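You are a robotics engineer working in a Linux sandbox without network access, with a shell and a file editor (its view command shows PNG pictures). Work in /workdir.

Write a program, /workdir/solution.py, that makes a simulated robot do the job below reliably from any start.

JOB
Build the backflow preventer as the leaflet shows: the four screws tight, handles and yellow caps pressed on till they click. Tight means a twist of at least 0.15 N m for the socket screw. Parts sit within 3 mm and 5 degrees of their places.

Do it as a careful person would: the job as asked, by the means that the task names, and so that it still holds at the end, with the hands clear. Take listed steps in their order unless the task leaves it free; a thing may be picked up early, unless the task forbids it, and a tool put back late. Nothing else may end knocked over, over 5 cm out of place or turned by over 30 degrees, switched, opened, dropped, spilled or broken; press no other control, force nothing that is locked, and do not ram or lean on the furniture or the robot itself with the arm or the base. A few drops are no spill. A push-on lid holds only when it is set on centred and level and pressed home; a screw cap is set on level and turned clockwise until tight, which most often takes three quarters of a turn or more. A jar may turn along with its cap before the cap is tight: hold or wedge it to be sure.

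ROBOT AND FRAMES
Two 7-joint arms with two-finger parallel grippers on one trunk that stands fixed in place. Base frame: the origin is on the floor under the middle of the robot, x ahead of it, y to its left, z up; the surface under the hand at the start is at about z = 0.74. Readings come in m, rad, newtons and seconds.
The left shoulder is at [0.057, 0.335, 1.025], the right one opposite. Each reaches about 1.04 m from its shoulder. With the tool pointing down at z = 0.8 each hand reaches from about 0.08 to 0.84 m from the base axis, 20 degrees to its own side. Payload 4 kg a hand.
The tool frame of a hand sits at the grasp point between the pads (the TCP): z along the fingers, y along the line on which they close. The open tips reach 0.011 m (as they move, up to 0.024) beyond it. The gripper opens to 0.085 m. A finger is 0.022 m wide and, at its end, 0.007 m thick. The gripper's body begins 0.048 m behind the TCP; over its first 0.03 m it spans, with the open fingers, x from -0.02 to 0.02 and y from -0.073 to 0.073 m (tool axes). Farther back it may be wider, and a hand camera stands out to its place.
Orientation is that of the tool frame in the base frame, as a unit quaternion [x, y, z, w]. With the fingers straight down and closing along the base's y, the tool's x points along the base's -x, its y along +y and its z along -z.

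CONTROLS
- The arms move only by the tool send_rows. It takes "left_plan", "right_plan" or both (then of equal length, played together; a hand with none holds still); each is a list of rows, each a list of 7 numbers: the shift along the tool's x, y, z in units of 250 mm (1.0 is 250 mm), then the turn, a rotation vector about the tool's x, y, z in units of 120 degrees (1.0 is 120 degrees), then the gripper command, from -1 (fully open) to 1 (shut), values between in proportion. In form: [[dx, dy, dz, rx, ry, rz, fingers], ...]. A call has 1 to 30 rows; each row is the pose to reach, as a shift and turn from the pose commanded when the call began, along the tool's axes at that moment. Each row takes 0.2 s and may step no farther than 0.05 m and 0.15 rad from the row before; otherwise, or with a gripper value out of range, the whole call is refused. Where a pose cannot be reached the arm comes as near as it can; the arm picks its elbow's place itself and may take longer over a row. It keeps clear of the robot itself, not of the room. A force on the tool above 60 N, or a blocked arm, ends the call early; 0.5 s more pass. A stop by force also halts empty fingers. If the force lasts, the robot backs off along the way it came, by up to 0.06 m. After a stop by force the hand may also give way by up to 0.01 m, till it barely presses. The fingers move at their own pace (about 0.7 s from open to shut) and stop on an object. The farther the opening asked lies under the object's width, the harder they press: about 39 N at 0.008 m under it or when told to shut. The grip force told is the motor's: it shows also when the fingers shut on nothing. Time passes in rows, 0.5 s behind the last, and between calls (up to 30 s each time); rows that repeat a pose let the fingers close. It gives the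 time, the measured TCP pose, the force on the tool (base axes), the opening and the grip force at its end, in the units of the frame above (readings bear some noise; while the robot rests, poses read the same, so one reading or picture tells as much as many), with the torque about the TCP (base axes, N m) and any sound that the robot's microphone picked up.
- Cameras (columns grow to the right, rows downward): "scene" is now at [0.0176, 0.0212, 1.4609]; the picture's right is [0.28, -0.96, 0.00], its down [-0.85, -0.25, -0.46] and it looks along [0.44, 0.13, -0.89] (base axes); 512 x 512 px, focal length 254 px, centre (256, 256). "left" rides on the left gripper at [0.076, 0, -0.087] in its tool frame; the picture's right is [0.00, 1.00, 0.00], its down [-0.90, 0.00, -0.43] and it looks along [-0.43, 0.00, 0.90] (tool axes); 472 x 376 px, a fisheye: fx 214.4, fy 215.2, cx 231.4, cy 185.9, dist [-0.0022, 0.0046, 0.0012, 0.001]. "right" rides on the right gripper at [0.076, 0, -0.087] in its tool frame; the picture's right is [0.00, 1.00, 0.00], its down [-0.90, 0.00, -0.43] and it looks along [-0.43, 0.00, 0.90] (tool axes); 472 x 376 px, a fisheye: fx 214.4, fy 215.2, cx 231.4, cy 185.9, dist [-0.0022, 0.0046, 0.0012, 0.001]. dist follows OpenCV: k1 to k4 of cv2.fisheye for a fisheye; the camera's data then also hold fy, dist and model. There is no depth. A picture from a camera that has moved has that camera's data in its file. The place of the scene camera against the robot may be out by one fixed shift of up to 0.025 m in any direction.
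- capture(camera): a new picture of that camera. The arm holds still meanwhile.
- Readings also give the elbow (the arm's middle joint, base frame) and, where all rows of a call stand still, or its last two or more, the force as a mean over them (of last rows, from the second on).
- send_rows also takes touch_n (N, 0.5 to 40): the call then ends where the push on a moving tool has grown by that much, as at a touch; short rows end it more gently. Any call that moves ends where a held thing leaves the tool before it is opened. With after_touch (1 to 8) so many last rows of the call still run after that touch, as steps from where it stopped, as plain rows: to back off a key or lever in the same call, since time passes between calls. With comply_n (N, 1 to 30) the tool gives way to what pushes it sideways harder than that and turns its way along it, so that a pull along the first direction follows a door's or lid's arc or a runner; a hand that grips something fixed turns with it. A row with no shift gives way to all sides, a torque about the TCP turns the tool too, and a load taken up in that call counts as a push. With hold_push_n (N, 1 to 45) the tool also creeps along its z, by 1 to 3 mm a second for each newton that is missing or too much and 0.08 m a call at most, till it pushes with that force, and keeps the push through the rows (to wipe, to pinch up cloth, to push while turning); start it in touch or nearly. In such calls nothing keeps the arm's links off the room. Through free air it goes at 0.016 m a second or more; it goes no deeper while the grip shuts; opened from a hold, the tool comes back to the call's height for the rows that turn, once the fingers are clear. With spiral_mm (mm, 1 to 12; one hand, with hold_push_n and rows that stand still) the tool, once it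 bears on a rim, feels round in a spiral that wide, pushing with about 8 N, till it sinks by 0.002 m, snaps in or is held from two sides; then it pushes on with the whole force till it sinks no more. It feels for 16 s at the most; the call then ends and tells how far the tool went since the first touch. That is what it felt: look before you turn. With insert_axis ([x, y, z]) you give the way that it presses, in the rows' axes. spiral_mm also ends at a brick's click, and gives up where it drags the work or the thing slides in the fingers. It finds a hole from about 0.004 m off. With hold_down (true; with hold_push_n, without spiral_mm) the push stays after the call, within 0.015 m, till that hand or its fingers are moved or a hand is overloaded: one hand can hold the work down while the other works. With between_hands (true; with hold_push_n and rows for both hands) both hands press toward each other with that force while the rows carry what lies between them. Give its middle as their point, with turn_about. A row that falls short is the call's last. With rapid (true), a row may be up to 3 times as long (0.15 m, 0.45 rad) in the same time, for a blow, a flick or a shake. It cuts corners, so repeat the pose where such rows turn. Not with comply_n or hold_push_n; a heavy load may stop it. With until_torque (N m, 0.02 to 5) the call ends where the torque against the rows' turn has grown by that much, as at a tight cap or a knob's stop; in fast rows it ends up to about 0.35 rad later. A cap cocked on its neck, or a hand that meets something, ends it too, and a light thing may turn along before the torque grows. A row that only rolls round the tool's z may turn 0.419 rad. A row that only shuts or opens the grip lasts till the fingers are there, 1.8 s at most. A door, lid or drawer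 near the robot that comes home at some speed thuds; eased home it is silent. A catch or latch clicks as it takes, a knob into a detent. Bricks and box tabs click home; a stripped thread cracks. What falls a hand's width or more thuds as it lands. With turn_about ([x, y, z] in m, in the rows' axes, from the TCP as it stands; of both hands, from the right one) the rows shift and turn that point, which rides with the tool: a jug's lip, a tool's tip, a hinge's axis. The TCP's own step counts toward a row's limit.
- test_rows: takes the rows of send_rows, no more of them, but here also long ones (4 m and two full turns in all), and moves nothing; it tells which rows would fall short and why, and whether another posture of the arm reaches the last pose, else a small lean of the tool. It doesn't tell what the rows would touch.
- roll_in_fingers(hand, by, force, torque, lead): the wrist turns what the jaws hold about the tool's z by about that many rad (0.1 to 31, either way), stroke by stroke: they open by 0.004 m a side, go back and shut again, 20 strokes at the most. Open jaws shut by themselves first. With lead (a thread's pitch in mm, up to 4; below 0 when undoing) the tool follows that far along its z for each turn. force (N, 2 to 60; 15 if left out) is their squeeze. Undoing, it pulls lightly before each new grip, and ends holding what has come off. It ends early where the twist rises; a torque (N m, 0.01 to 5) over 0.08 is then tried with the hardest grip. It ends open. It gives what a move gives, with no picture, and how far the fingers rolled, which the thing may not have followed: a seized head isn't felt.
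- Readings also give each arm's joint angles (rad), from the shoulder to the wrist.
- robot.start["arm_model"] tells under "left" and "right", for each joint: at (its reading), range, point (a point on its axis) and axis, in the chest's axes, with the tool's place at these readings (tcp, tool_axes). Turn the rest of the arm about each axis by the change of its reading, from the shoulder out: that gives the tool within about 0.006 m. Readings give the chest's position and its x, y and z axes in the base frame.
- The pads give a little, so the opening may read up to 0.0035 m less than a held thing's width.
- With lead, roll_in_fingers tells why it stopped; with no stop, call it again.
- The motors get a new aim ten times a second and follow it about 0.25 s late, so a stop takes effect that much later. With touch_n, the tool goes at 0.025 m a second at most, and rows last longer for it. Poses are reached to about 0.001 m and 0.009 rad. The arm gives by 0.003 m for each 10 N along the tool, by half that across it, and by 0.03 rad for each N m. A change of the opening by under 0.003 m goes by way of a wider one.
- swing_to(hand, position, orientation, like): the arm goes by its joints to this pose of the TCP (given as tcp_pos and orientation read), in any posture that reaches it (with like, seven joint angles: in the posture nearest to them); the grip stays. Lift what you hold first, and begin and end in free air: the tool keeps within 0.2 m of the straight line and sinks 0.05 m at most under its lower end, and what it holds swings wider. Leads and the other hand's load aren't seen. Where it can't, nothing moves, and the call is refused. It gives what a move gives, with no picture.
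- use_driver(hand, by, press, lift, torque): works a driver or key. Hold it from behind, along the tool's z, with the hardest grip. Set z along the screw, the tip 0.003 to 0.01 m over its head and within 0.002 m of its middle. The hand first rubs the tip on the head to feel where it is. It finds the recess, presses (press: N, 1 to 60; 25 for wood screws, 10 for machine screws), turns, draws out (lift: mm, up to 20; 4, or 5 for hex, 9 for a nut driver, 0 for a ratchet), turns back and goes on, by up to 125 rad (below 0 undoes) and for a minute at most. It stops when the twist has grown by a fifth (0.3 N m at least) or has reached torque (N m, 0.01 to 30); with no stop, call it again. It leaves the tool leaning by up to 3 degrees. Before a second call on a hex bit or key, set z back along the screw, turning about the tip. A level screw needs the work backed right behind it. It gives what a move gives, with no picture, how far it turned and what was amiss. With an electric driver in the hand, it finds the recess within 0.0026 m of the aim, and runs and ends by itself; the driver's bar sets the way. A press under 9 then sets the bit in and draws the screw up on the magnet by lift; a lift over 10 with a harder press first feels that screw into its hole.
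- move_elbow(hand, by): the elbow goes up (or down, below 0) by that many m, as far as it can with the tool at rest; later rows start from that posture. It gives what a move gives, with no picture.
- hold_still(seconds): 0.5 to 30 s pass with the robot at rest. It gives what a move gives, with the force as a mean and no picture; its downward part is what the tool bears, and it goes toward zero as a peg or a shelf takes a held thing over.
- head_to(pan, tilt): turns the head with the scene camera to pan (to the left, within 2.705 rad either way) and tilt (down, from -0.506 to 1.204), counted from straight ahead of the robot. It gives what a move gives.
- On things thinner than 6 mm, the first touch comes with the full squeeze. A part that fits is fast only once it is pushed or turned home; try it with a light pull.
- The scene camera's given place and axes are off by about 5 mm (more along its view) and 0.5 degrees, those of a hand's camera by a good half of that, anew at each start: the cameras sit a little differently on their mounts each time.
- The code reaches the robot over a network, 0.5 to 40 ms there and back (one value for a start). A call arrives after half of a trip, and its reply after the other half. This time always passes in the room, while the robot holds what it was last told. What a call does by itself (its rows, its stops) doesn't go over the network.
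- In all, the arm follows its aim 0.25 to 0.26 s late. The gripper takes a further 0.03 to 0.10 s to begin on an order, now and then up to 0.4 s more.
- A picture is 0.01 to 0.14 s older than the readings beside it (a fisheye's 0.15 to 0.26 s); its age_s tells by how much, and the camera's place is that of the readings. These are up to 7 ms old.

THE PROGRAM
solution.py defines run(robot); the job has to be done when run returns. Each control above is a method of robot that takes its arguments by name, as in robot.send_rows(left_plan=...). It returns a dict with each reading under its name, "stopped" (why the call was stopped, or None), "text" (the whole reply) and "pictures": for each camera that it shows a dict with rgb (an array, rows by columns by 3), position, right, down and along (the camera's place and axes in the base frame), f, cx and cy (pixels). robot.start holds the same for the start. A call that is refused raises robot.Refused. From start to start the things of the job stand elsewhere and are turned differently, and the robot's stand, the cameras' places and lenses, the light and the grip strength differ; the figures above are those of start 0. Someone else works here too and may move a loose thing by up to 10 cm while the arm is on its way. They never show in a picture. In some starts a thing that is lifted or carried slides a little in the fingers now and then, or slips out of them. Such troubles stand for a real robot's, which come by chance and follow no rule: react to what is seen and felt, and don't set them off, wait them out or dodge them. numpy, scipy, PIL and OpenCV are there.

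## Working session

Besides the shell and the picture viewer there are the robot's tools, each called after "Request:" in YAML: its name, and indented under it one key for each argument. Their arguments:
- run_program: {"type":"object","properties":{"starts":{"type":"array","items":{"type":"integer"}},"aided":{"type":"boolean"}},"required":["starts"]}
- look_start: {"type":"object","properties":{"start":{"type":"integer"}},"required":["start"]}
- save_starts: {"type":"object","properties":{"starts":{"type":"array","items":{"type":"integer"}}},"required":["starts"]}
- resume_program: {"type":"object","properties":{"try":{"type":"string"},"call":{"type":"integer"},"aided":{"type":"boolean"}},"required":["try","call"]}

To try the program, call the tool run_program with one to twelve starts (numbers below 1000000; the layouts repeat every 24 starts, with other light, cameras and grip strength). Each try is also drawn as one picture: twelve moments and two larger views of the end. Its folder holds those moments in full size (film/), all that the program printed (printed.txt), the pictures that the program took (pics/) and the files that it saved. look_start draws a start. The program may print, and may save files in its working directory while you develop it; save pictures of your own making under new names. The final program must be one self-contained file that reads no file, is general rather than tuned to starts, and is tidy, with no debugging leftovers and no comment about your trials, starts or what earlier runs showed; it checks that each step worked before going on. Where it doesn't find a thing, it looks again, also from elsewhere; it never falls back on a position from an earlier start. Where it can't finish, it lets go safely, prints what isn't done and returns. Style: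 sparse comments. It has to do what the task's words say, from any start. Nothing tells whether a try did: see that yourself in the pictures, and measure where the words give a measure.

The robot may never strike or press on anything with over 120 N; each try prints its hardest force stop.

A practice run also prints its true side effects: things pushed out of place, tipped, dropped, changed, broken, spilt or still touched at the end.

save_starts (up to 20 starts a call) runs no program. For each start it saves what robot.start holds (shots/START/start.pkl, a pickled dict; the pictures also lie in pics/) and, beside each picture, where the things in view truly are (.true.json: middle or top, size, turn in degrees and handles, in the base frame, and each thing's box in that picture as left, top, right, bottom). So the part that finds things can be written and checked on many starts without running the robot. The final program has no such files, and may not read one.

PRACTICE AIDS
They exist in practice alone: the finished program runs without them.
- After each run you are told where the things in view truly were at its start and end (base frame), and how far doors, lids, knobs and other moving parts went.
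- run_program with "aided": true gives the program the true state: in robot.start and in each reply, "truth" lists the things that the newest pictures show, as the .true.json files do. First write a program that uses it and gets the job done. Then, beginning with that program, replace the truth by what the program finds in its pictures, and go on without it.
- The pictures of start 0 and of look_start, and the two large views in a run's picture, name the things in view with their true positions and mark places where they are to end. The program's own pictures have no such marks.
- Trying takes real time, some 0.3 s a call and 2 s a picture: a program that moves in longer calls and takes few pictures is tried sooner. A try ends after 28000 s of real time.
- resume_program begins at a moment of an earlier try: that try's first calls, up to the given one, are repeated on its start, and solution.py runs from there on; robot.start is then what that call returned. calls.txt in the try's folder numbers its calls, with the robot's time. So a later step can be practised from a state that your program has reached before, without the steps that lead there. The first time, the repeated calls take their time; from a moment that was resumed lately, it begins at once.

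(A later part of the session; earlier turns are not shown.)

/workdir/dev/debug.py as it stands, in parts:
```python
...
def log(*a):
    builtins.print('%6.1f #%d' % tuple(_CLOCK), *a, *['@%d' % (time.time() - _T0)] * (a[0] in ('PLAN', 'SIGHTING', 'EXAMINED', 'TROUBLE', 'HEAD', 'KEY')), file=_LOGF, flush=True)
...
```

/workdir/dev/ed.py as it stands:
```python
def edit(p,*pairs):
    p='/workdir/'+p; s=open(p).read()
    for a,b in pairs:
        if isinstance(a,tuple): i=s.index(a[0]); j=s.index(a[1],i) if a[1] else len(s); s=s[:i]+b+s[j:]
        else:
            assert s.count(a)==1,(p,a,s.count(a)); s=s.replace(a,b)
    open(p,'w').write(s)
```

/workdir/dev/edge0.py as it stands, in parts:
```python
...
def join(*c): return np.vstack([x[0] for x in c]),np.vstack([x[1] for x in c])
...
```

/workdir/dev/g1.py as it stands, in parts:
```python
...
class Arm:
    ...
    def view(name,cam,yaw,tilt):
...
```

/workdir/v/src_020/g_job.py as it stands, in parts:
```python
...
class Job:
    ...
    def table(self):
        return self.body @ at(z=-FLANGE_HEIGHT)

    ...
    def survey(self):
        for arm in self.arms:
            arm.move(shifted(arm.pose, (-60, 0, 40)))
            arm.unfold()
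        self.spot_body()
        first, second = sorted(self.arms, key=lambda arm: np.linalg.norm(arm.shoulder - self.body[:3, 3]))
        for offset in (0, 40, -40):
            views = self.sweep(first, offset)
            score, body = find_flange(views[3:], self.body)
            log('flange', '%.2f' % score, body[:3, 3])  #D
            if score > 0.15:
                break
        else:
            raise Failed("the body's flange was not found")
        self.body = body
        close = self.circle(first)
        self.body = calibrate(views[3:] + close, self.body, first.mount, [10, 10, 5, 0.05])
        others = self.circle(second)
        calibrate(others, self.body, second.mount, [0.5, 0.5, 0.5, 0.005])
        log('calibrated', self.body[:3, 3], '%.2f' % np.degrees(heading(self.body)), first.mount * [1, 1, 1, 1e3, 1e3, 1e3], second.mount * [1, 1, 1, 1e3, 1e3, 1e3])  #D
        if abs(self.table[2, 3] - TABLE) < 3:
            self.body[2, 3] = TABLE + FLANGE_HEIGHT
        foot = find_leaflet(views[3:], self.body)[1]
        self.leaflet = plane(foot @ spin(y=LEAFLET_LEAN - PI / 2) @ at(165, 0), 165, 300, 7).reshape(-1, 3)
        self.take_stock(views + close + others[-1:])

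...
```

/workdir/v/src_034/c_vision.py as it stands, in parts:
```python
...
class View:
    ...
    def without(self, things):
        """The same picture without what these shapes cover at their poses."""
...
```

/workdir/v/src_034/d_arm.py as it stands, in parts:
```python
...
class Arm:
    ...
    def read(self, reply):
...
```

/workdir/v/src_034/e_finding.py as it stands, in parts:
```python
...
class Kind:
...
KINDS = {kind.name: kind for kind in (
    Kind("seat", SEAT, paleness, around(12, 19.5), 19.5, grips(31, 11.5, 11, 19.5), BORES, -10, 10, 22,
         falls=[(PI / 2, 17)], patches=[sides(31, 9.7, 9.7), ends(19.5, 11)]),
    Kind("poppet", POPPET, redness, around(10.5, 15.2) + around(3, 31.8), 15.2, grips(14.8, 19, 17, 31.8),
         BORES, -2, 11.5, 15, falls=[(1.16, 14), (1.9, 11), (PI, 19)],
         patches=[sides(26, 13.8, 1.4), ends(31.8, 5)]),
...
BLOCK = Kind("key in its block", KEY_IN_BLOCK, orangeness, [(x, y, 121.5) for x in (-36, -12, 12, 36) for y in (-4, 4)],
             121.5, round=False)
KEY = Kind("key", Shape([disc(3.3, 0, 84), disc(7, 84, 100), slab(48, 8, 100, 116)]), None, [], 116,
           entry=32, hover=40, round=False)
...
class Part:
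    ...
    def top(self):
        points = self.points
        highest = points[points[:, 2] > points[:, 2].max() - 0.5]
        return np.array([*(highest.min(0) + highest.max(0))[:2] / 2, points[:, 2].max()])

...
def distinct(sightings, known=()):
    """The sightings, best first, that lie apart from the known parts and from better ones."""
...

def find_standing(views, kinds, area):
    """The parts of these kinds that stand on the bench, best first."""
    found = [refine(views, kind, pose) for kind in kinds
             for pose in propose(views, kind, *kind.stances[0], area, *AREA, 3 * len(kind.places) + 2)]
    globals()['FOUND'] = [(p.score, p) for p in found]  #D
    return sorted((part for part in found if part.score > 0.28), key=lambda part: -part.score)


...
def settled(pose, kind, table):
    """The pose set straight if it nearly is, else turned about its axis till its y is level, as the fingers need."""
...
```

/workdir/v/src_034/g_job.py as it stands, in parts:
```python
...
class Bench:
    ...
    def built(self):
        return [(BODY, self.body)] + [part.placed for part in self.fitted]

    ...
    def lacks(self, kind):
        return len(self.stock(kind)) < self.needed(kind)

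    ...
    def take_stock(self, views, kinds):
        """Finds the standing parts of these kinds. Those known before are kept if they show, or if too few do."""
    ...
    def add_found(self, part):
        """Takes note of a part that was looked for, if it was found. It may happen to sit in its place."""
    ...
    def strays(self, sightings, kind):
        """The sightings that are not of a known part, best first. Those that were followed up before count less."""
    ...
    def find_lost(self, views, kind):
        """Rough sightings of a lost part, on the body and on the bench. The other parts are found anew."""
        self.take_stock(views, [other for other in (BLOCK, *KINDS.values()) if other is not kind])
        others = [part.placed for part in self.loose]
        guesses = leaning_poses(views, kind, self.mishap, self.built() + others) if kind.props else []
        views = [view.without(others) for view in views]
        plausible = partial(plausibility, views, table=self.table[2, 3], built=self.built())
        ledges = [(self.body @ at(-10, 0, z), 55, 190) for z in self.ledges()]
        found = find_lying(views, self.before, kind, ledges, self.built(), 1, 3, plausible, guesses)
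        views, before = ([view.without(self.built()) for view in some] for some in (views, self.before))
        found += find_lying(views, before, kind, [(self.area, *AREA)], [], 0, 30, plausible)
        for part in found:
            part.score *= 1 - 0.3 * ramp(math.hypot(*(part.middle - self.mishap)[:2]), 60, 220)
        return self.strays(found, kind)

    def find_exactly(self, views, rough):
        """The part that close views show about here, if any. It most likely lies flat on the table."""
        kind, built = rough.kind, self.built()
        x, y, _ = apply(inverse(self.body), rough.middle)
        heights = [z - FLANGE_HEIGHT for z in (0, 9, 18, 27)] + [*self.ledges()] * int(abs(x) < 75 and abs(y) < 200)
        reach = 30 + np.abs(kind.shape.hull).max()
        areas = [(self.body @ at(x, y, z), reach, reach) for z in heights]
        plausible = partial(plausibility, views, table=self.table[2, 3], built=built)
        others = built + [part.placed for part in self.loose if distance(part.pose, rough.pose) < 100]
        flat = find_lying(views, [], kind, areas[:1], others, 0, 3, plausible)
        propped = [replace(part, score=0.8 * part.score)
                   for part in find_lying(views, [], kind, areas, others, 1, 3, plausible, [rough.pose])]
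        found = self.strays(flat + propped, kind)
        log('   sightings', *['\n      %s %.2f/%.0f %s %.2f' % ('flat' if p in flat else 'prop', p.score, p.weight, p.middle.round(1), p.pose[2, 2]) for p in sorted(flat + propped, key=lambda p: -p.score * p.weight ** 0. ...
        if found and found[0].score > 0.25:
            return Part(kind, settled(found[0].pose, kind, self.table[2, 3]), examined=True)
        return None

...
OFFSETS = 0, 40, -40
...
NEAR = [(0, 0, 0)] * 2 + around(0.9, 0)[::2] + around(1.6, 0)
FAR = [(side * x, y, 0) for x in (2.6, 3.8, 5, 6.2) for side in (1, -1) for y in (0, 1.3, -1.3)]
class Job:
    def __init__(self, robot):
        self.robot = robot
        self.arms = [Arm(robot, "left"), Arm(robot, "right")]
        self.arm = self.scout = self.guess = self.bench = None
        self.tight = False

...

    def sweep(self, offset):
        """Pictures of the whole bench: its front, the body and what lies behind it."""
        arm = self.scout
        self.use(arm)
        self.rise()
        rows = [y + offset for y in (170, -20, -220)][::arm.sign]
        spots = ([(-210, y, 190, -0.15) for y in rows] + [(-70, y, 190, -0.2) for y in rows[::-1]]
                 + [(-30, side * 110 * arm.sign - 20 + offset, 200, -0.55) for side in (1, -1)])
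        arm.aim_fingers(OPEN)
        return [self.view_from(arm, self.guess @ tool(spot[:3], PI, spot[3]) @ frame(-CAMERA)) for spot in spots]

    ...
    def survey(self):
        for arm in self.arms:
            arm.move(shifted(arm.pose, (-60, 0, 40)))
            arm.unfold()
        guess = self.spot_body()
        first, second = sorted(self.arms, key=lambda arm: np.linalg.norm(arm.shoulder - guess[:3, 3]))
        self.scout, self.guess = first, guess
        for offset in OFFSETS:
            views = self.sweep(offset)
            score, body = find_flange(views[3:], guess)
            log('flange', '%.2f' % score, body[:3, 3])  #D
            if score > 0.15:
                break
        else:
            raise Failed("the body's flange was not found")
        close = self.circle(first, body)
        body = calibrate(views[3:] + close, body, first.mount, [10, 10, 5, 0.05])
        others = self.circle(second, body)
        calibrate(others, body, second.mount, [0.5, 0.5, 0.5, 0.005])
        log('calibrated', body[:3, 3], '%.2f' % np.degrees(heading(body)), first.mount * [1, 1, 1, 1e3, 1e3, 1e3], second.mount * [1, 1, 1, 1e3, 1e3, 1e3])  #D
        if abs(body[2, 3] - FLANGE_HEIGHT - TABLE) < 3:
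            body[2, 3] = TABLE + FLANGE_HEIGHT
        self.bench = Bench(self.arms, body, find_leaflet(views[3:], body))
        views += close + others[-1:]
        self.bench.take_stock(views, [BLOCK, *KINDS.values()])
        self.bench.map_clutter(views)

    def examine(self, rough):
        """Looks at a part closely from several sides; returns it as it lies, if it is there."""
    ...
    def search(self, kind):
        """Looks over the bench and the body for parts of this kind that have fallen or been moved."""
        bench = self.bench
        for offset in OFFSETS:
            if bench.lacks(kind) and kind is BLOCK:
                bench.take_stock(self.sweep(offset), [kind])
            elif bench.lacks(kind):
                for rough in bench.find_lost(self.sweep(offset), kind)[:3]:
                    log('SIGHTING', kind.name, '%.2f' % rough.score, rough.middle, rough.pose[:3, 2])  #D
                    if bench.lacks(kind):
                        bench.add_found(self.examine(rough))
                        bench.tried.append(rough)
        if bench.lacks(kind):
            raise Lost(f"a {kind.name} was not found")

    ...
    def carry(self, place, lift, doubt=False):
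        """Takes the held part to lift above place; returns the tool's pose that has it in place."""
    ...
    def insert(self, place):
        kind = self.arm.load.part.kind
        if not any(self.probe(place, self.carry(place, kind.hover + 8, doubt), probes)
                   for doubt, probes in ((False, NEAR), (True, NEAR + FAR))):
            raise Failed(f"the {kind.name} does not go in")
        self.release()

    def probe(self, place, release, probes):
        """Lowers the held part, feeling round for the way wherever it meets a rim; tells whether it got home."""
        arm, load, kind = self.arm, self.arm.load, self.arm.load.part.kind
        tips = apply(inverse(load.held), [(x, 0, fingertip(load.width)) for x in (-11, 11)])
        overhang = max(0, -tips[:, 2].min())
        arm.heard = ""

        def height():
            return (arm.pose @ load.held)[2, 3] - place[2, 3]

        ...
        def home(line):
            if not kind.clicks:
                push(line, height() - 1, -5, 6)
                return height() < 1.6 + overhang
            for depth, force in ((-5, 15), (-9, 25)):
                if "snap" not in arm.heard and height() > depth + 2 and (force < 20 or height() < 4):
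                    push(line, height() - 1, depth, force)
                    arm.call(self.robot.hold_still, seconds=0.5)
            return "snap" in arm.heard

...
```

View /workdir/v/a.png

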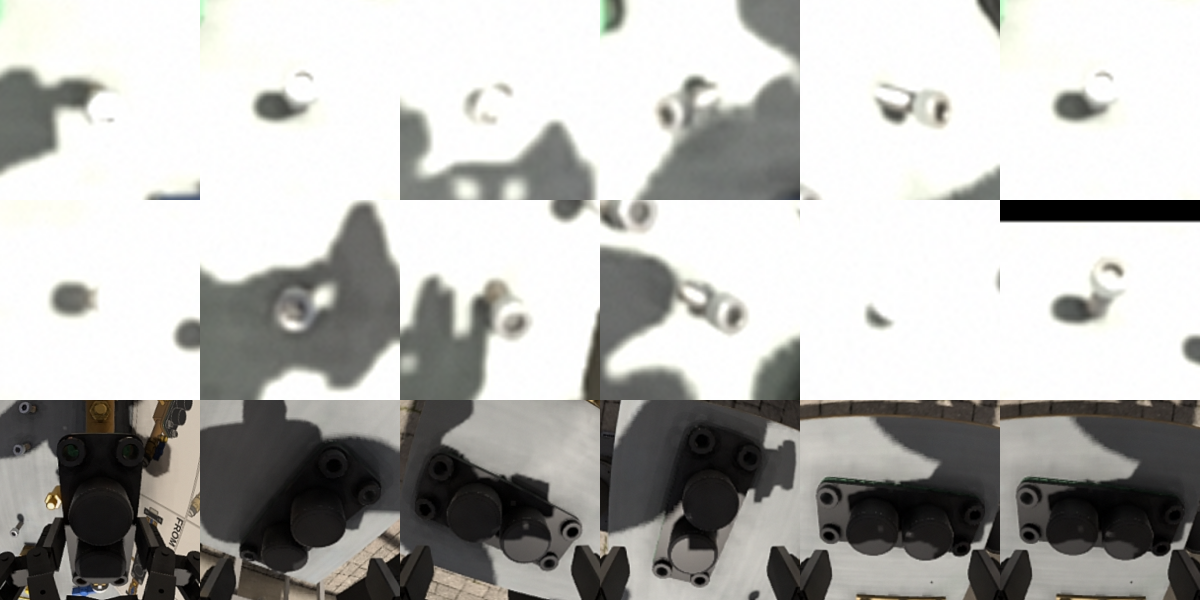

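```bash
cd /workdir && export OMP_NUM_THREADS=1 OPENBLAS_NUM_THREADS=1 && cat > dev/z6.py <<'E'
import glob,re,os,numpy as np
from PIL import Image
def white(f):
    a=np.asarray(Image.open(f).convert('RGB'),float); h,w=a.shape[:2]; y,x=np.indices((h,w)); m=np.hypot(x-w/2,y-h/2)<215
    p=a[m][::7]; g=p[np.ptp(p,axis=1)<=0.35*p.max(1)]
    return np.median(g,0).mean(), (p.min(1)>245).mean()
for d in sorted(glob.glob('runs/03[1-4]_*')):
    if not os.path.exists(d+'/log.txt'): continue
    L=open(d+'/log.txt').read().split('\n')
    c=[l for l in L if 'calibrated' in l]
    if not c: continue
    t0=c[0].split()[1]
    F=[re.search(r'found (.*) ([-0-9.]+) \[',l).groups() for l in L if ' found ' in l and l.split()[1]==t0]
    first=[l for l in L if 'capture left' in l or 'capture right' in l][0].split()[-1]
    o=''
    for sd in (first,'left' if first=='right' else 'right'):
        fs=sorted(glob.glob(d+'/pics/*_'+sd+'.png'))[1:8]
        if fs: w=np.array([white(f) for f in fs]); o+=' %s %3.0f %.2f'%(sd[0],w[:,0].mean(),w[:,1].mean())
    mins={}
    for k,s in F: mins[k[:3]]=min(mins.get(k[:3],9),float(s))
    cl=[float(l.split()[4]) for l in L if 'close look' in l and 'hidden' not in l]
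    print(d[5:],len(F),o,' '.join('%s %.2f'%kv for kv in sorted(mins.items())),'close',sorted(cl)[:3],flush=True)
E
timeout 550 python3 dev/z6.py
```

```text
031_start48 16  cap 0.68 cov 0.56 gas 0.77 han 0.52 key 0.67 pop 0.59 scr 0.38 sea 0.75 close [0.0, 0.0, 0.55]
031_start49 16  cap 0.61 cov 0.58 gas 0.72 han 0.60 key 0.63 pop 0.70 scr 0.46 sea 0.75 close [0.19, 0.39, 0.4]
031_start50 16  cap 0.64 cov 0.62 gas 0.65 han 0.55 key 0.66 pop 0.60 scr 0.47 sea 0.71 close [0.48, 0.53, 0.55]
031_start51 16  cap 0.74 cov 0.66 gas 0.83 han 0.59 key 0.67 pop 0.72 scr 0.63 sea 0.80 close [0.3, 0.55, 0.62]
031_start52 16  cap 0.66 cov 0.68 gas 0.73 han 0.56 key 0.70 pop 0.63 scr 0.51 sea 0.71 close [0.64, 0.65, 0.69]
031_start53 16  cap 0.54 cov 0.63 gas 0.62 han 0.53 key 0.60 pop 0.54 scr 0.46 sea 0.76 close [0.44, 0.5, 0.51]
031_start54 16  cap 0.70 cov 0.62 gas 0.87 han 0.58 key 0.64 pop 0.69 scr 0.65 sea 0.76 close [0.0, 0.56, 0.58]
031_start55 16  cap 0.52 cov 0.67 gas 0.73 han 0.57 key 0.71 pop 0.61 scr 0.52 sea 0.68 close [0.0, 0.45, 0.49]
031_start56 16  cap 0.73 cov 0.61 gas 0.81 han 0.48 key 0.54 pop 0.68 scr 0.56 sea 0.78 close [0.53, 0.53, 0.64]
031_start57 16  cap 0.60 cov 0.64 gas 0.69 han 0.55 key 0.68 pop 0.68 scr 0.42 sea 0.72 close [0.16, 0.42, 0.47]
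031_start58 16  cap 0.63 cov 0.67 gas 0.71 han 0.52 key 0.63 pop 0.64 scr 0.39 sea 0.73 close [0.08, 0.32, 0.54]
031_start59 16  cap 0.66 cov 0.63 gas 0.75 han 0.58 key 0.64 pop 0.68 scr 0.52 sea 0.75 close [0.27, 0.52, 0.61]
032_start60 16  cap 0.53 cov 0.68 gas 0.77 han 0.56 key 0.59 pop 0.64 scr 0.49 sea 0.74 close [0.53, 0.57, 0.57]
032_start61 16  cap 0.66 cov 0.60 gas 0.77 han 0.61 key 0.71 pop 0.65 scr 0.48 sea 0.76 close [0.39, 0.52, 0.55]
032_start62 16  cap 0.62 cov 0.67 gas 0.68 han 0.49 key 0.69 pop 0.42 scr 0.38 sea 0.65 close [0.27, 0.3, 0.5]
032_start63 16  cap 0.65 cov 0.71 gas 0.69 han 0.51 key 0.66 pop 0.62 scr 0.39 sea 0.68 close [0.33, 0.47, 0.51]
032_start64 16  cap 0.74 cov 0.65 gas 0.75 han 0.56 key 0.71 pop 0.63 scr 0.38 sea 0.74 close [0.49, 0.54, 0.58]
032_start65 16  cap 0.75 cov 0.62 gas 0.83 han 0.54 key 0.61 pop 0.74 scr 0.56 sea 0.82 close [0.5, 0.52, 0.63]
032_start66 16  cap 0.59 cov 0.66 gas 0.72 han 0.56 key 0.69 pop 0.67 scr 0.48 sea 0.66 close [0.47, 0.47, 0.5]
032_start67 16  cap 0.61 cov 0.65 gas 0.75 han 0.53 key 0.66 pop 0.63 scr 0.33 sea 0.66 close [0.0, 0.32, 0.51]
032_start68 16  cap 0.69 cov 0.58 gas 0.70 han 0.55 key 0.62 pop 0.62 scr 0.52 sea 0.68 close [0.31, 0.49, 0.55]
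032_start69 16  cap 0.69 cov 0.66 gas 0.71 han 0.56 key 0.74 pop 0.62 scr 0.46 sea 0.73 close [0.32, 0.44, 0.48]
032_start70 16  cap 0.64 cov 0.72 gas 0.79 han 0.58 key 0.68 pop 0.64 scr 0.47 sea 0.77 close [0.56, 0.61, 0.63]
032_start71 16  cap 0.55 cov 0.66 gas 0.74 han 0.55 key 0.76 pop 0.59 scr 0.42 sea 0.75 close [0.44, 0.59, 0.61]
033_start72 16  l 114 0.00 r 162 0.11 cap 0.71 cov 0.57 gas 0.71 han 0.54 key 0.63 pop 0.59 scr 0.40 sea 0.74 close [0.07, 0.45, 0.56]
033_start73 16  l 110 0.00 r  95 0.00 cap 0.71 cov 0.56 gas 0.89 han 0.53 key 0.59 pop 0.66 scr 0.60 sea 0.80 close [0.47, 0.51, 0.6]
033_start74 16  l  95 0.00 r 102 0.01 cap 0.49 cov 0.63 gas 0.88 han 0.49 key 0.61 pop 0.70 scr 0.64 sea 0.76 close [0.55, 0.57, 0.61]
033_start75 16  l 125 0.00 r  99 0.00 cap 0.55 cov 0.66 gas 0.71 han 0.58 key 0.65 pop 0.60 scr 0.35 sea 0.70 close [0.3, 0.41, 0.45]
033_start76 16  l 114 0.02 r 102 0.00 cap 0.67 cov 0.63 gas 0.89 han 0.53 key 0.64 pop 0.67 scr 0.45 sea 0.71 close [0.48, 0.51, 0.52]
033_start77 16  r 139 0.00 l 130 0.00 cap 0.63 cov 0.64 gas 0.71 han 0.54 key 0.66 pop 0.59 scr 0.49 sea 0.79 close [0.31, 0.52, 0.55]
033_start78 16  l 122 0.00 r 166 0.00 cap 0.61 cov 0.66 gas 0.65 han 0.59 key 0.69 pop 0.70 scr 0.49 sea 0.73 close [0.0, 0.57, 0.57]
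033_start79 16  l 112 0.00 r 126 0.00 cap 0.58 cov 0.68 gas 0.75 han 0.55 key 0.68 pop 0.64 scr 0.46 sea 0.71 close [0.41, 0.45, 0.53]
033_start80 16  l 172 0.05 r 123 0.00 cap 0.73 cov 0.68 gas 0.69 han 0.45 key 0.65 pop 0.57 scr 0.44 sea 0.72 close [0.38, 0.55, 0.56]
033_start81 16  r  99 0.00 l 102 0.00 cap 0.55 cov 0.65 gas 0.69 han 0.52 key 0.61 pop 0.58 scr 0.44 sea 0.77 close [0.42, 0.49, 0.53]
033_start82 16  l 118 0.00 r 118 0.00 cap 0.69 cov 0.64 gas 0.72 han 0.56 key 0.60 pop 0.60 scr 0.45 sea 0.73 close [0.29, 0.5, 0.53]
033_start83 16  l 104 0.00 r 113 0.01 cap 0.59 cov 0.61 gas 0.72 han 0.56 key 0.63 pop 0.69 scr 0.39 sea 0.71 close [0.3, 0.37, 0.6]
034_start84 16  l 134 0.00 r 133 0.02 cap 0.68 cov 0.67 gas 0.87 han 0.56 key 0.61 pop 0.72 scr 0.33 sea 0.70 close [0.0, 0.53, 0.53]
034_start85 14  l 224 0.36 r 140 0.00 cap 0.41 cov 0.53 gas 0.61 han 0.40 pop 0.51 scr 0.31 sea 0.38 close [0.0, 0.32, 0.61]
034_start86 16  r 150 0.00 l 139 0.00 cap 0.63 cov 0.69 gas 0.75 han 0.53 key 0.67 pop 0.52 scr 0.49 sea 0.71 close [0.0, 0.4, 0.53]
034_start87 16  l 150 0.00 r 163 0.00 cap 0.62 cov 0.69 gas 0.73 han 0.52 key 0.70 pop 0.56 scr 0.49 sea 0.66 close [0.38, 0.56, 0.56]
034_start88 16  l 168 0.00 r 157 0.00 cap 0.64 cov 0.66 gas 0.74 han 0.50 key 0.67 pop 0.62 scr 0.40 sea 0.68 close [0.53, 0.54, 0.58]
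034_start89 16  l 122 0.00 r 147 0.01 cap 0.59 cov 0.64 gas 0.68 han 0.56 key 0.71 pop 0.63 scr 0.42 sea 0.77 close [0.28, 0.45, 0.51]
034_start90 16  l 130 0.00 r 115 0.00 cap 0.64 cov 0.68 gas 0.72 han 0.60 key 0.71 pop 0.68 scr 0.48 sea 0.75 close [0.34, 0.46, 0.5]
034_start91 16  l 127 0.00 r 109 0.00 cap 0.71 cov 0.64 gas 0.87 han 0.49 key 0.64 pop 0.66 scr 0.53 sea 0.72 close [0.56, 0.58, 0.65]
034_start92 16  l 140 0.00 r 129 0.00 cap 0.62 cov 0.55 gas 0.72 han 0.51 key 0.67 pop 0.59 scr 0.49 sea 0.74 close [0.35, 0.51, 0.58]
034_start93 16  l 136 0.00 r 161 0.00 cap 0.55 cov 0.62 gas 0.72 han 0.48 key 0.75 pop 0.62 scr 0.47 sea 0.61 close [0.47, 0.56, 0.59]
034_start94 16  l 141 0.00 r 146 0.02 cap 0.50 cov 0.69 gas 0.65 han 0.57 key 0.65 pop 0.58 scr 0.39 sea 0.73 close [0.47, 0.55, 0.56]
034_start95 16  l 152 0.00 r 152 0.00 cap 0.64 cov 0.67 gas 0.77 han 0.56 key 0.69 pop 0.61 scr 0.45 sea 0.76 close [0.0, 0.47, 0.56]
```

```bash
cd /workdir && python3 - <<'E'
import glob,re,os
for d in sorted(glob.glob('runs/03[1-4]_*')):
    if not os.path.exists(d+'/log.txt') or 'start82' in d: continue
    L=open(d+'/log.txt').read().split('\n'); o=[]
    for i,l in enumerate(L):
        if 'sightings' in l: top=' '.join(L[i+1].split()[:2])
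        if 'EXAMINED' in l: o.append(l.split()[3][:3]+':'+top+('' if 'array' in l else '(none)'))
    if o: print(d[5:],' | '.join(o))
E
cat src/d_arm.py | sed -n 1,277p
```

```text
031_start48 pop:flat 0.72/283 | cov:flat 0.67/833 | scr:prop 0.58/221 | scr:prop 0.60/222 | scr:prop 0.55/185 | scr:prop 0.49/182 | scr:prop 0.55/185(none) | scr:prop 0.62/193 | scr:prop 0.64/191(none) | scr:prop 0.55/175
031_start49 cov:flat 0.49/1399
031_start50 cap:flat 0.83/289 | scr:flat 0.65/323 | han:flat 0.66/401
031_start51 pop:flat 0.68/366 | pop:prop 0.53/291
031_start52 gas:flat 0.23/376(none) | gas:prop 0.24/491(none) | gas:flat 0.17/537(none) | gas:prop 0.17/502(none)
031_start53 scr:prop 0.62/222
031_start54 cap:flat 0.81/256
031_start55 han:flat 0.73/415
031_start56 scr:flat 0.69/166 | scr:flat 0.72/199 | cap:flat 0.80/275
031_start57 cap:flat 0.71/209 | sea:flat 0.59/481 | cap:flat 0.79/255
031_start58 han:flat 0.66/316 | scr:flat 0.70/293
031_start59 cov:flat 0.68/1086 | scr:prop 0.64/254
032_start61 sea:flat 0.63/442 | scr:prop 0.55/248 | scr:prop 0.64/249
032_start62 sea:flat 0.64/462 | scr:prop 0.59/235
032_start64 sea:flat 0.59/502 | scr:prop 0.51/259
032_start65 sea:flat 0.73/597 | scr:prop 0.66/258 | scr:prop 0.64/221 | han:flat 0.61/398
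032_start67 pop:flat 0.69/352 | scr:prop 0.66/244 | scr:prop 0.66/233 | cap:flat 0.78/276
032_start68 cap:flat 0.88/226
032_start69 scr:prop 0.63/228
032_start71 han:flat 0.61/468
033_start72 scr:prop 0.54/205
033_start73 sea:flat 0.61/440 | cov:flat 0.63/1279 | scr:prop 0.64/254 | scr:prop 0.63/261 | han:flat 0.63/384 | cap:flat 0.76/289 | cap:flat 0.68/332 | cap:flat 0.83/282
033_start74 scr:flat 0.60/319 | cap:flat 0.85/289 | scr:flat 0.66/260 | scr:prop 0.66/271 | scr:flat 0.33/282 | scr:flat 0.59/323 | scr:prop 0.69/249
033_start75 scr:prop 0.66/275
033_start76 cap:prop 0.48/258 | cap:flat 0.78/355 | cap:flat 0.71/286 | cap:flat 0.86/250
033_start78 cov:flat 0.69/1541 | scr:flat 0.49/384 | scr:flat 0.49/318 | scr:flat 0.63/331 | scr:prop 0.55/230
033_start80 scr:prop 0.55/240 | han:flat 0.53/599 | han:prop 0.48/390 | han:flat 0.61/412 | han:flat 0.71/406 | cap:flat 0.78/327 | cap:flat 0.66/339 | cap:flat 0.74/292 | cap:flat 0.74/240
033_start81 cap:flat 0.44/330 | scr:prop 0.64/252 | scr:prop 0.61/228 | cap:flat 0.55/270 | cap:flat 0.63/243
033_start83 scr:prop 0.64/238 | scr:prop 0.65/239
034_start84 scr:prop 0.67/247 | scr:prop 0.63/245 | han:flat 0.67/449
034_start85 sea:flat 0.55/553 | cov:prop 0.46/1471 | scr:flat 0.20/230(none) | scr:prop 0.23/301(none) | scr:prop 0.27/299 | scr:flat 0.16/297(none) | scr:prop 0.28/91 | scr:flat 0.33/154 | scr:flat 0.59/182 | scr:flat 0.21/203(none) | scr:prop 0.20/255(none) | scr:flat 0.28/124 | scr:flat 0.62/223(none) | scr:flat 0.20/262(none) | scr:flat 0.56/178(none) | scr:flat 0.22/266(none) | scr:prop 0.25/262 | scr:prop 0.21/245(none) | scr:prop 0.26/107 | scr:prop 0.15/345(none) | scr:flat 0.17/323(none) | scr:flat 0.30/250 | scr:prop 0.19/272(none) | scr:flat 0.17/243(none) | scr:prop 0.16/136(none) | scr:flat 0.20/217(none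) | scr:flat 0.16/297(none) | scr:flat 0.32/164 | scr:prop 0.18/330(none) | scr:flat 0.19/344(none) | scr:flat 0.32/152 | scr:flat 0.59/235 | scr:prop 0.23/113(none) | scr:prop 0.27/190
034_start86 sea:flat 0.74/474
034_start87 scr:prop 0.57/226
034_start88 scr:prop 0.52/239 | scr:flat 0.47/313 | scr:flat 0.67/334 | scr:prop 0.56/244
034_start89 scr:prop 0.55/221 | han:1142.8 #495(none) | han:flat 0.70/458
034_start90 sea:flat 0.60/524
034_start91 pop:flat 0.72/342 | scr:prop 0.64/238 | cap:flat 0.82/257
034_start92 cap:flat 0.78/243 | cap:flat 0.76/253
034_start93 gas:flat 0.72/660 | cov:flat 0.64/1148
034_start95 pop:flat 0.56/414 | pop:flat 0.73/445 | cov:flat 0.70/1099 | scr:flat 0.36/416 | scr:flat 0.44/334 | scr:flat 0.60/307 | han:flat 0.72/414


# ---------------------------------------------------------------- arms

UPPER_ARM, FOREARM, WRIST = 420.8, 314.5, 309.6
CAMERA = np.array([76.3, 0.0, -86.6])
TCP_IN_CAMERA = np.array([0.0, 31.6, 111.0])
OPEN = 85.0
TURN_UNIT = math.radians(120)


def tool(position, yaw, tilt=0.0):
    """A hand pose with a level closing line. At yaw 0 the camera is on the robot's side; tilt lowers it."""
    return at(*position, yaw) @ spin(y=PI - tilt)


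def fingertip(gap):
    """How far the fingers reach beyond the TCP."""
    return float(np.interp(gap, (0, 15, 31, 44, 56, 70, 85), (23.9, 24.1, 23.4, 21.9, 19.6, 16, 11)))


def jaws(gap):
    tip, half = fingertip(gap), gap / 2
    prisms = [slab(20, 38, -80, -48)]
    for side in (-1, 1):
        prisms += [slab(11, 3.5, tip - 40, tip, y=side * (half + 3.5)),
                   slab(11, 6.4, tip - 40, tip - 7, y=side * (half + 6.4)),
                   slab(12.5, 11, tip - 44, tip - 39, y=side * (half + 11)),
                   slab(14, 15, tip - 48, tip - 43, y=side * (half + 15)),
                   slab(14, 17.5, tip - 56, tip - 47, y=side * (half + 17.5)),
                   slab(19.5, 9, -60, tip - 55, y=side * (half * 0.6 + 10)),
                   slab(14, 13, -100, tip - 56, y=side * (half * 0.45 + 44))]
    return prisms


@lru_cache(maxsize=None)
def hand_shape(gap):
    return Shape(jaws(gap) + [disc(40, -160, -78), disc(48, -360, -160), slab(30, 15, -135, -83, x=67),
                              slab(14, 22, -122, -83, x=-43), slab(15, 44, -170, -140, x=63)])


def hand_view(picture, pose, gap, mount):
    """The camera is placed from the tool's reading, so that both hands see in one frame."""
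    axes = np.array([picture[k] for k in ("right", "down", "along")]).T
    view = View(dict(picture, position=(pose[:3, 3] - axes @ TCP_IN_CAMERA) / 1000), mount)
    return view.without([(Shape(jaws(gap)), pose)])


def between(start, end, step=40.0, turn=None, turn_step=0.13):
    """Poses from start (left out) to end, turning about the vertical by turn, else the short way round."""
    turn = wrapped(heading(end) - heading(start)) if turn is None else turn
    rest = Rotation.from_matrix((inverse(start) @ at(yaw=-turn) @ end)[:3, :3]).as_rotvec()
    count = max(1, math.ceil(distance(start, end) / step), math.ceil(math.hypot(turn, *rest) / turn_step))
    return [frame(start[:3, 3] + s * (end - start)[:3, 3], (at(yaw=s * turn) @ start @ spin(*s * rest))[:3, :3])
            for s in np.arange(1, count + 1) / count]


@dataclass
class Load:
    part: object
    held: np.ndarray    # its pose in the hand
    width: float


class Arm:
    def __init__(self, robot, side):
        self.robot, self.side, self.sign = robot, side, 1 if side == "left" else -1
        points = robot.start["arm_model"][side]["point"]
        self.shoulder = 1000 * (np.array([*points[0][:2], points[1][2]]) + robot.start["chest position"])
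        self.mount = np.zeros(6)
        self.command, self.load, self.heard, self.stuck = -1.0, None, "", False
        self.read(robot.start)

    def read(self, reply):
        self.reply = reply  #D
        self.stopped = reply["stopped"]
        self.heard += str(reply.get("heard", ""))
        self.pose = frame(1000 * np.array(reply[self.side + "_tcp_pos"]),
                          Rotation.from_quat(reply[self.side + "_orientation"]).as_matrix())
        self.gap = 1000 * reply[self.side + "_finger_gap"]
        self.elbow = 1000 * np.array(reply[self.side + "_elbow"])
        self.force = np.array(reply.get(self.side + "_mean force", reply[self.side + "_ft_force"]))
        self.torque = np.array(reply[self.side + "_ft_torque"])

    def call(self, control, **arguments):
        try:
            self.read(control(**arguments))
        except self.robot.Refused as refusal:
            raise Failed(f"the robot refused a move: {refusal}") from None
        if self.load and (self.gap < self.load.width - 4.5 or "left the tool" in (self.stopped or "")):
            load, self.load = self.load, None
            self.fingers(load.width + 7)
            raise Failed(f"the {load.part.kind.name} slipped out of the fingers")

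    def look(self):
        picture = self.robot.capture(camera=self.side)["pictures"][self.side]
        return hand_view(picture, self.pose, self.gap, self.mount)

    def contact(self):
        """Points just outside the hand where it bears on something, as the force and torque tell."""
        force = np.linalg.norm(self.force)
        steps = np.arange(-300, 100, 2)[:, None] * self.force / force
        line = self.pose[:3, 3] + 1000 * np.cross(self.force, self.torque) / force ** 2 + steps
        gaps = hand_shape(round(self.gap)).signed_distance(apply(inverse(self.pose), line))
        first = np.argmax(gaps <= max(gaps.min(), 0) + 0.5)
        return line[max(first - 4, 0):first + 1]

    def ring(self, pose):
        """The wrist as seen from the shoulder, and the level distances at which it may be."""
        wrist = pose[:3, 3] - WRIST * pose[:3, 2] - self.shoulder
        return wrist, max(255, 135 + 0.75 * wrist[2]), math.sqrt(max(724 ** 2 - wrist[2] ** 2, 0))

    def spare_reach(self, pose):
        wrist, near, far = self.ring(pose)
        return min(math.hypot(*wrist[:2]) - near, far - math.hypot(*wrist[:2]), self.spare_room(pose))

    def spare_room(self, pose):
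        """How much nearer the hand may come to the robot's trunk and its other shoulder."""
        other = self.shoulder[0] + 50, -self.shoulder[1]
        axis = [pose[:2, 3] - back * pose[:2, 2] for back in (WRIST, 200, 100)]
        return min(axis[0][0] - 30, *(math.dist(point, other) - 165 for point in axis))

    def pulled_in(self, pose):
        wrist, near, far = self.ring(pose)
        level = math.hypot(*wrist[:2])
        return shifted(pose, wrist * (1, 1, 0) * (np.clip(level, near + 0.1, far - 0.1) / level - 1))

    def posture(self, pose):
        """With the elbow up: the arm's heading, the slopes of upper arm and forearm, and the wrist's three joints."""
        x, y, z = self.ring(pose)[0]
        span, slope, ahead = math.hypot(x, y, z), math.atan2(z, math.hypot(x, y)), math.atan2(y, x)
        upper, fore = (math.acos(min((a ** 2 + span ** 2 - b ** 2) / (2 * a * span), 1))
                       for a, b in ((UPPER_ARM, FOREARM), (FOREARM, UPPER_ARM)))
        hand = (at(yaw=ahead) @ spin(y=PI / 2 - slope + fore))[:3, :3].T @ pose[:3, :3]
        return np.array([ahead, slope + upper, slope - fore, math.atan2(hand[1, 2], hand[0, 2]),
                         math.acos(min(hand[2, 2], 1)), math.atan2(-hand[2, 1], hand[2, 0])])

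    def spare_turn(self, pose):
        """How far the wrist's joints are from their stops."""
        twist, bend, roll = self.posture(pose)[3:]
        return min(PI - abs(twist), PI - abs(roll), 3 * (2.04 - bend), 2 * bend)

    def rows(self, poses):
        steps = [inverse(self.pose) @ pose for pose in poses]
        return [[*(step[:3, 3] / 250), *(Rotation.from_matrix(step[:3, :3]).as_rotvec() / TURN_UNIT)]
                for step in steps]

    def send(self, rows, **options):
        plan = [[*map(float, row), self.command][:7] for row in rows]
        self.call(self.robot.send_rows, **{self.side + "_plan": plan}, **options)

    def follow(self, poses, settle=2, **options):
        """Goes through the poses; any stop that was not asked for is a failure."""
        poses = [p for a, b in zip([self.pose] + poses, poses) for p in between(a, b, 46, turn_step=0.14)]
        setbacks = 0
        while poses:
            some, poses = between(self.pose, poses[0], 48, turn_step=0.145) + poses[1:20], poses[20:]
            self.send(self.rows(some + some[-1:] * (0 if poses else settle)), **options)
            if "left the tool" in (self.stopped or ""):
                poses = some[min(range(len(some)), key=lambda k: distance(some[k], self.pose)):] + poses
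            elif self.stopped and options:
                return
            elif self.stopped:
                raise Failed(f"the {self.side} arm was stopped: {self.stopped}")
            elif distance(self.pose, some[-1]) > 12 or angle_between(self.pose, some[-1]) > 0.06:
                poses.insert(0, some[-1])
            else:
                continue
            setbacks += 1
            if setbacks > 2 or np.linalg.norm(self.force) > 8:
                self.stuck = np.linalg.norm(self.force) < 4
                raise Failed(f"the {self.side} arm fell short")

    def move(self, pose, step=40.0, **options):
        self.follow(between(self.pose, pose, step), **options)

    def touch_down(self, pose, step):
        """Moves toward the pose until the tool has met something twice at the same place."""
        for attempt in range(5):
            start = self.pose
            self.move(pose, step, touch_n=4, settle=0)
            if not self.stopped or attempt and distance(start, self.pose) < 1:
                return

    def align(self, pose, point=(0, 0, 0), tolerance=0.35):
        """Brings a point that rides with the tool exactly to where pose puts it."""
        for attempt in range(7):
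            if np.linalg.norm(self.force) > 8:
                raise Failed(f"something is in the {self.side} hand's way")
            error = apply(pose, point) - apply(self.pose, point)
            if math.hypot(*error[:2]) < tolerance + 0.03 * attempt and abs(error[2]) < 0.8 \
                    and angle_between(self.pose, pose) < 0.012:
                return
            aim = pose if angle_between(self.pose, pose) > 0.006 else self.pose
            self.move(shifted(aim, apply(self.pose, point) - apply(aim, point) + error * (0.7 if attempt else 1)),
                      settle=0)

    def by_joints(self, goal, step):
        """A straight way to goal on which the wrist's joints go evenly from their first angles to their last."""
        first, last = self.posture(self.pose), self.posture(goal)
        count = math.ceil(max(distance(self.pose, goal) / step, np.abs(last - first).sum() / 0.15, 1))
        way = []
        for share in np.arange(1, count + 1) / count:
            ahead, _, slope, twist, bend, roll = first + share * (last - first)
            axes = at(yaw=ahead) @ spin(y=PI / 2 - slope) @ at(yaw=twist) @ spin(y=bend) @ at(yaw=roll + PI)
            way.append(shifted(axes, self.pose[:3, 3] + share * (goal - self.pose)[:3, 3]))
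        return way

    def across(self, goal, step=40.0):
        """The way to goal within reach that suits the wrist, if possible turning about the vertical only."""
        short = wrapped(heading(goal) - heading(self.pose))
        ways = [between(self.pose, goal, step, turn) for turn in (short, short - math.copysign(2 * PI, short))]
        ways = [[self.pulled_in(pose) for pose in way] for way in ways + [self.by_joints(goal, step)]]
        return max(ways, key=lambda way: min(min(0.5, self.spare_turn(pose), 0.7 + self.spare_room(pose) / 100)
                                             for pose in way))

    def glide(self, goal):
        self.follow(self.across(self.pulled_in(goal)))
        self.raise_elbow()

    def level(self, height, step=12.0, settle=0):
        """Up or down to this height, as straight as the reach allows."""
        goal = shifted(self.pose, (height - self.pose[2, 3]) * UP)
        self.follow([self.pulled_in(pose) for pose in between(self.pose, goal, step)], settle)

    def aim_fingers(self, gap):
        self.command = float(np.clip(1 - 2 * gap / OPEN, -1, 1))

    def fingers(self, gap):
        self.aim_fingers(gap)
        self.send([[0] * 6])

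    def roll(self, angle, **options):
        count = math.ceil(abs(angle) / 0.4)
        self.send([[0, 0, 0, 0, 0, s * angle / TURN_UNIT] for s in np.arange(1, count + 1) / count], **options)

    def ratchet(self, count, stroke, lead):
        """Shuts the fingers, rolls clockwise, opens them as they were and rolls back, count times."""
        rows, shares = [], np.linspace(0, 1, 5)
        for k in range(count):
            rows += [[0, 0, (k + s) * lead / 250, 0, 0, s * stroke / TURN_UNIT, 1] for s in shares]
            rows += [[0, 0, (k + 1) * lead / 250, 0, 0, s * stroke / TURN_UNIT] for s in shares[::-1]]
        self.send(rows)

    def relax(self):
        """Gives way until the tool bears next to nothing."""
        for _ in range(3):
            self.call(self.robot.hold_still, seconds=0.5)
            if np.linalg.norm(self.force) < 2.5:
                return
            self.send(self.rows([shifted(self.pose, self.force * (0.15, 0.15, 0.3))]))

    def swing(self, pose, joints):
        self.call(self.robot.swing_to, hand=self.side, position=(pose[:3, 3] / 1000).tolist(), like=joints,
                  orientation=Rotation.from_matrix(pose[:3, :3]).as_quat().tolist())

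    def raise_elbow(self):
        missing = self.shoulder[2] + UPPER_ARM * math.sin(self.posture(self.pose)[1]) - self.elbow[2]
        if missing > 12:
            self.call(self.robot.move_elbow, hand=self.side, by=float(missing - 2) / 1000)

    def azimuth(self, point):
        return math.atan2(point[1] - self.shoulder[1], point[0] - self.shoulder[0])

    def rest_pose(self):
        return tool((400, 580 * self.sign, 1000), PI + 0.63 * self.sign)

    def unfold(self):
        """From any posture in free air to the rest pose, with the elbow up."""
        self.swing(self.rest_pose(), [-0.63, 0.32, 0, 1.55, 0, 1.27, 0])

    def untangle(self):
        """Out of a posture in which the joints have come to their stops."""
        self.stuck = False
        self.send(self.rows(between(self.pose, shifted(self.pose, (1020 - self.pose[2, 3]) * UP), 15)))
        if self.pose[2, 3] > TABLE + CRUISE:
            self.unfold()
```

```bash
cd /workdir && export OMP_NUM_THREADS=1 OPENBLAS_NUM_THREADS=1 && python3 - <<'E'
import sys; sys.path.insert(0,'dev')
from ed import edit
edit('src/e_finding.py',
('def find_standing(views, kinds, area):','def find_standing(views, kinds, area, least=0.28):'),
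('if part.score > 0.28), key','if part.score > least), key'),
('''KEY = Kind("key",''','''THINGS = [BLOCK, *KINDS.values()]
KEY = Kind("key",'''),
)
edit('src/g_job.py',
('for other in (BLOCK, *KINDS.values()) if','for other in THINGS if'),
('''    def find_exactly(self, views, rough):''','''    def find_missed(self, views, kind):
        """Rough sightings of a part that may have stood on the bench all along."""
        found = find_standing([view.without(self.built()) for view in views], [kind], self.area, 0.15)
        return self.strays(distinct(found, self.loose), kind)

    def find_exactly(self, views, rough):'''),
('return Part(kind, settled(found[0].pose, kind, self.table[2, 3]), examined=True)','return replace(found[0], pose=settled(found[0].pose, kind, self.table[2, 3]), examined=True)'),
('self.arm = self.scout = self.guess','self.arm = self.scouts = self.guess'),
('''    def sweep(self, offset):
        """Pictures of the whole bench: its front, the body and what lies behind it."""
        arm = self.scout
''','''    def sweep(self, arm, offset):
        """Pictures of the whole bench: its front, the body and what lies behind it."""
'''),
('self.scout, self.guess = first, guess','self.scouts, self.guess = [first, second], guess'),
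('views = self.sweep(offset)\n','views = self.sweep(first, offset)\n'),
('''        self.bench.take_stock(views, [BLOCK, *KINDS.values()])
''','''        self.bench.take_stock(views, THINGS)
        if any(map(self.bench.lacks, THINGS)):
            self.scouts.reverse()
            views = self.sweep(second, 0) + others + close[-1:]
            self.bench.take_stock(views, THINGS)
'''),
('''        """Looks over the bench and the body for parts of this kind that have fallen or been moved."""
        bench = self.bench
        for offset in OFFSETS:
            if bench.lacks(kind) and kind is BLOCK:
                bench.take_stock(self.sweep(offset), [kind])
            elif bench.lacks(kind):
                for rough in bench.find_lost(self.sweep(offset), kind)[:3]:
                    log('SIGHTING', kind.name, '%.2f' % rough.score, rough.middle, rough.pose[:3, 2])  #D
                    if bench.lacks(kind):
                        bench.add_found(self.examine(rough))
                        bench.tried.append(rough)
        if bench.lacks(kind):
''','''        """Looks with either hand in turn for parts of this kind that have fallen, been moved or been missed.
        A faint find counts only if no clear one turns up."""
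        bench, faint = self.bench, []
        for offset, (arm, find) in product(OFFSETS, zip(self.scouts, (bench.find_lost, bench.find_missed))):
            if bench.lacks(kind) and kind is BLOCK:
                bench.take_stock(self.sweep(arm, offset), [kind])
            elif bench.lacks(kind):
                for rough in takewhile(lambda _: bench.lacks(kind), find(self.sweep(arm, offset), kind)[:3]):
                    log('SIGHTING', kind.name, '%.2f' % rough.score, rough.middle, rough.pose[:3, 2])  #D
                    seen = self.examine(rough)
                    bench.tried.append(rough)
                    if seen and seen.score < 0.35:
                        faint.append(seen)
                    else:
                        bench.add_found(seen)
        if bench.lacks(kind):
            bench.add_found(next(iter(bench.strays(faint, kind)), None))
        if bench.lacks(kind):
'''),
('''        if not any(self.probe(place, self.carry(place, kind.hover + 8, doubt), probes)
                   for doubt, probes in ((False, NEAR), (True, NEAR + FAR))):''','''        if not any(self.probe(place, self.carry(place, kind.hover + 8, doubt), probes, slack)
                   for doubt, probes, slack in ((False, NEAR, 1.6), (True, NEAR + FAR, 3.2))):'''),
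('def probe(self, place, release, probes):','def probe(self, place, release, probes, slack):'),
('return height() < 1.6 + overhang','return height() < slack + overhang'),
)
E
grep -n "^from\|^import" src/a_geometry.py; grep -n "scout\|sweep(" dev/debug.py dev/drop.py dev/mkdrop.py
python3 - <<'E'
import glob,re,os
for d in sorted(glob.glob('runs/02[6-9]_*')+glob.glob('runs/030_*')):
    if not os.path.exists(d+'/log.txt'): continue
    L=open(d+'/log.txt').read().split('\n'); top=None
    for i,l in enumerate(L):
        if 'sightings' in l: top=L[i+1].split()[:2]
        if 'EXAMINED' in l and top and '/' in top[1] and float(top[1].split('/')[0])<0.4 and float(top[1].split('/')[0])>0.25: print(d[5:],top,l[:230])
E
grep -B6 -A1 "EXAMINED screw.*array" runs/034_start85/log.txt | grep -v "    \. " | grep "0.59\|EXAM" | cut -c1-150
```

```text
2:import math
3:from collections import defaultdict
4:from contextlib import suppress
5:from copy import copy
6:from dataclasses import dataclass, replace
7:from functools import cached_property, lru_cache, partial
8:from itertools import product, zip_longest
10:import cv2
11:import numpy as np
12:from scipy import ndimage
13:from scipy.optimize import least_squares, linear_sum_assignment
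14:from scipy.spatial import ConvexHull, KDTree
15:from scipy.spatial.transform import Rotation
029_start10 ['flat', '0.29/777']  441.9 #175 EXAMINED cover 4 (array([294.56, 121.08, 755.5 ]), array([ 0.,  0., -1.])) TRUE {'centre': [0.295, 0.12, 0.756], 'size': [0.138, 0.056, 0.032], 'yaw': -64.0, 'tilt': 180, 'foot_top_z': [0.74, 0.772]} @1971
029_start3 ['flat', '0.39/246']  340.0 #160 EXAMINED screw 4 (array([496.8 , -12.67, 744.9 ]), array([-0.97, -0.19,  0.12])) TRUE {'centre': [0.497, -0.013, 0.745], 'size': [0.013, 0.013, 0.033], 'yaw': 103.0, 'tilt': 83, 'foot_top_z': [0.735, 0.755]} @998
029_start3 ['flat', '0.35/300']  485.7 #203 EXAMINED screw 4 (array([496.85, -12.91, 744.9 ]), array([-0.98, -0.17,  0.12])) TRUE {'centre': [0.497, -0.013, 0.745], 'size': [0.013, 0.013, 0.033], 'yaw': 103.0, 'tilt': 83, 'foot_top_z': [0.735, 0.755]} @1858
029_start6 ['prop', '0.36/317']  612.1 #242 EXAMINED screw 4 (array([513.75, 148.54, 817.87]), array([0.07, 0.03, 1.  ])) TRUE {'centre': [0.513, 0.148, 0.816], 'size': [0.013, 0.013, 0.033], 'yaw': 102.0, 'tilt': 0, 'foot_top_z': [0.799, 0.832]} @2200
029_start6 ['prop', '0.32/324']  941.1 #450 EXAMINED screw 4 (array([514.08, 148.71, 818.  ]), array([0.09, 0.03, 1.  ])) TRUE {'centre': [0.513, 0.148, 0.816], 'size': [0.013, 0.013, 0.033], 'yaw': 122.0, 'tilt': 0, 'foot_top_z': [0.799, 0.832]} @2623
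029_start9 ['prop', '0.34/108']  183.2 #84 EXAMINED cap 4 (array([572.65, -84.8 , 783.07]), array([-0.99, -0.02,  0.13])) TRUE {'centre': [0.477, -0.106, 0.748], 'size': [0.016, 0.016, 0.016], 'yaw': 53.0, 'tilt': 0, 'foot_top_z': [0.74, 0.756]} @811
030_start23 ['prop', '0.27/681']  238.1 #104 EXAMINED gasket 4 (array([379.51, 181.14, 760.73]), array([0.34, 0.36, 0.87])) TRUE {'centre': [0.378, 0.179, 0.759], 'size': [0.138, 0.056, 0.003], 'yaw': -43.0, 'tilt': 140, 'foot_top_z': [0.74, 0.779]} @1191
030_start23 ['prop', '0.27/675']  382.0 #150 EXAMINED gasket 4 (array([377.35, 178.62, 760.88]), array([0.33, 0.34, 0.88])) TRUE {'centre': [0.376, 0.177, 0.759], 'size': [0.138, 0.056, 0.003], 'yaw': -42.0, 'tilt': 139, 'foot_top_z': [0.74, 0.779]} @1999
030_start23 ['flat', '0.34/1078']  535.5 #201 EXAMINED cover 4 (array([360.58, 141.53, 755.5 ]), array([0., 0., 1.])) TRUE {'centre': [0.361, 0.141, 0.756], 'size': [0.138, 0.056, 0.032], 'yaw': -41.0, 'tilt': 0, 'foot_top_z': [0.74, 0.772]} @3056
030_start23 ['flat', '0.33/1080']  676.1 #245 EXAMINED cover 4 (array([358.05, 140.04, 755.5 ]), array([0., 0., 1.])) TRUE {'centre': [0.358, 0.14, 0.756], 'size': [0.138, 0.056, 0.032], 'yaw': -41.0, 'tilt': 0, 'foot_top_z': [0.74, 0.772]} @3986
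 813.6 #390 EXAMINED screw 4 (array([517.74, 234.61, 753.86]), array([ 0.92,  0.05, -0.39])) None @995
 988.3 #463 EXAMINED screw 4 (array([556.55,  52.28, 756.48]), array([-0.3 ,  0.34,  0.89])) None @1151
1090.7 #502 EXAMINED screw 4 (array([560.79,  71.7 , 744.9 ]), array([-0.08, -0.99,  0.12])) None @1250
      flat 0.59/182 [511.9 143.  756.5] 1.00 
1180.1 #531 EXAMINED screw 4 (array([582.38,  83.02, 815.12]), array([-1.  ,  0.02,  0.06])) None @1323
1356.7 #607 EXAMINED screw 4 (array([547.44,  49.25, 744.9 ]), array([-0.26,  0.96,  0.12])) None @1469
1681.8 #738 EXAMINED screw 4 (array([ 650.  , -134.43,  778.98]), array([-0.01, -1.  ,  0.03])) None @1722
1804.0 #792 EXAMINED screw 4 (array([555.37,  55.2 , 757.1 ]), array([-0.25,  0.24,  0.94])) None @1839
1976.3 #868 EXAMINED screw 4 (array([ 652.88, -130.48,  744.9 ]), array([-0.04, -0.99,  0.12])) None @2012
2346.5 #1016 EXAMINED screw 4 (array([ 572.67, -178.26,  744.9 ]), array([ 0.99, -0.07,  0.12])) None @2358
2513.0 #1088 EXAMINED screw 4 (array([560.89,  71.61, 744.9 ]), array([-0.09, -0.99,  0.12])) None @2547
      flat 0.59/235 [499.7  94.8 756.5] 1.00 
2604.9 #1116 EXAMINED screw 4 (array([582.22,  77.87, 816.61]), array([-1.  ,  0.02, -0.01])) None @2660
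2747.4 #1176 EXAMINED screw 4 (array([562.92,  91.83, 850.71]), array([ 0.36,  0.21, -0.91])) None @2838
```

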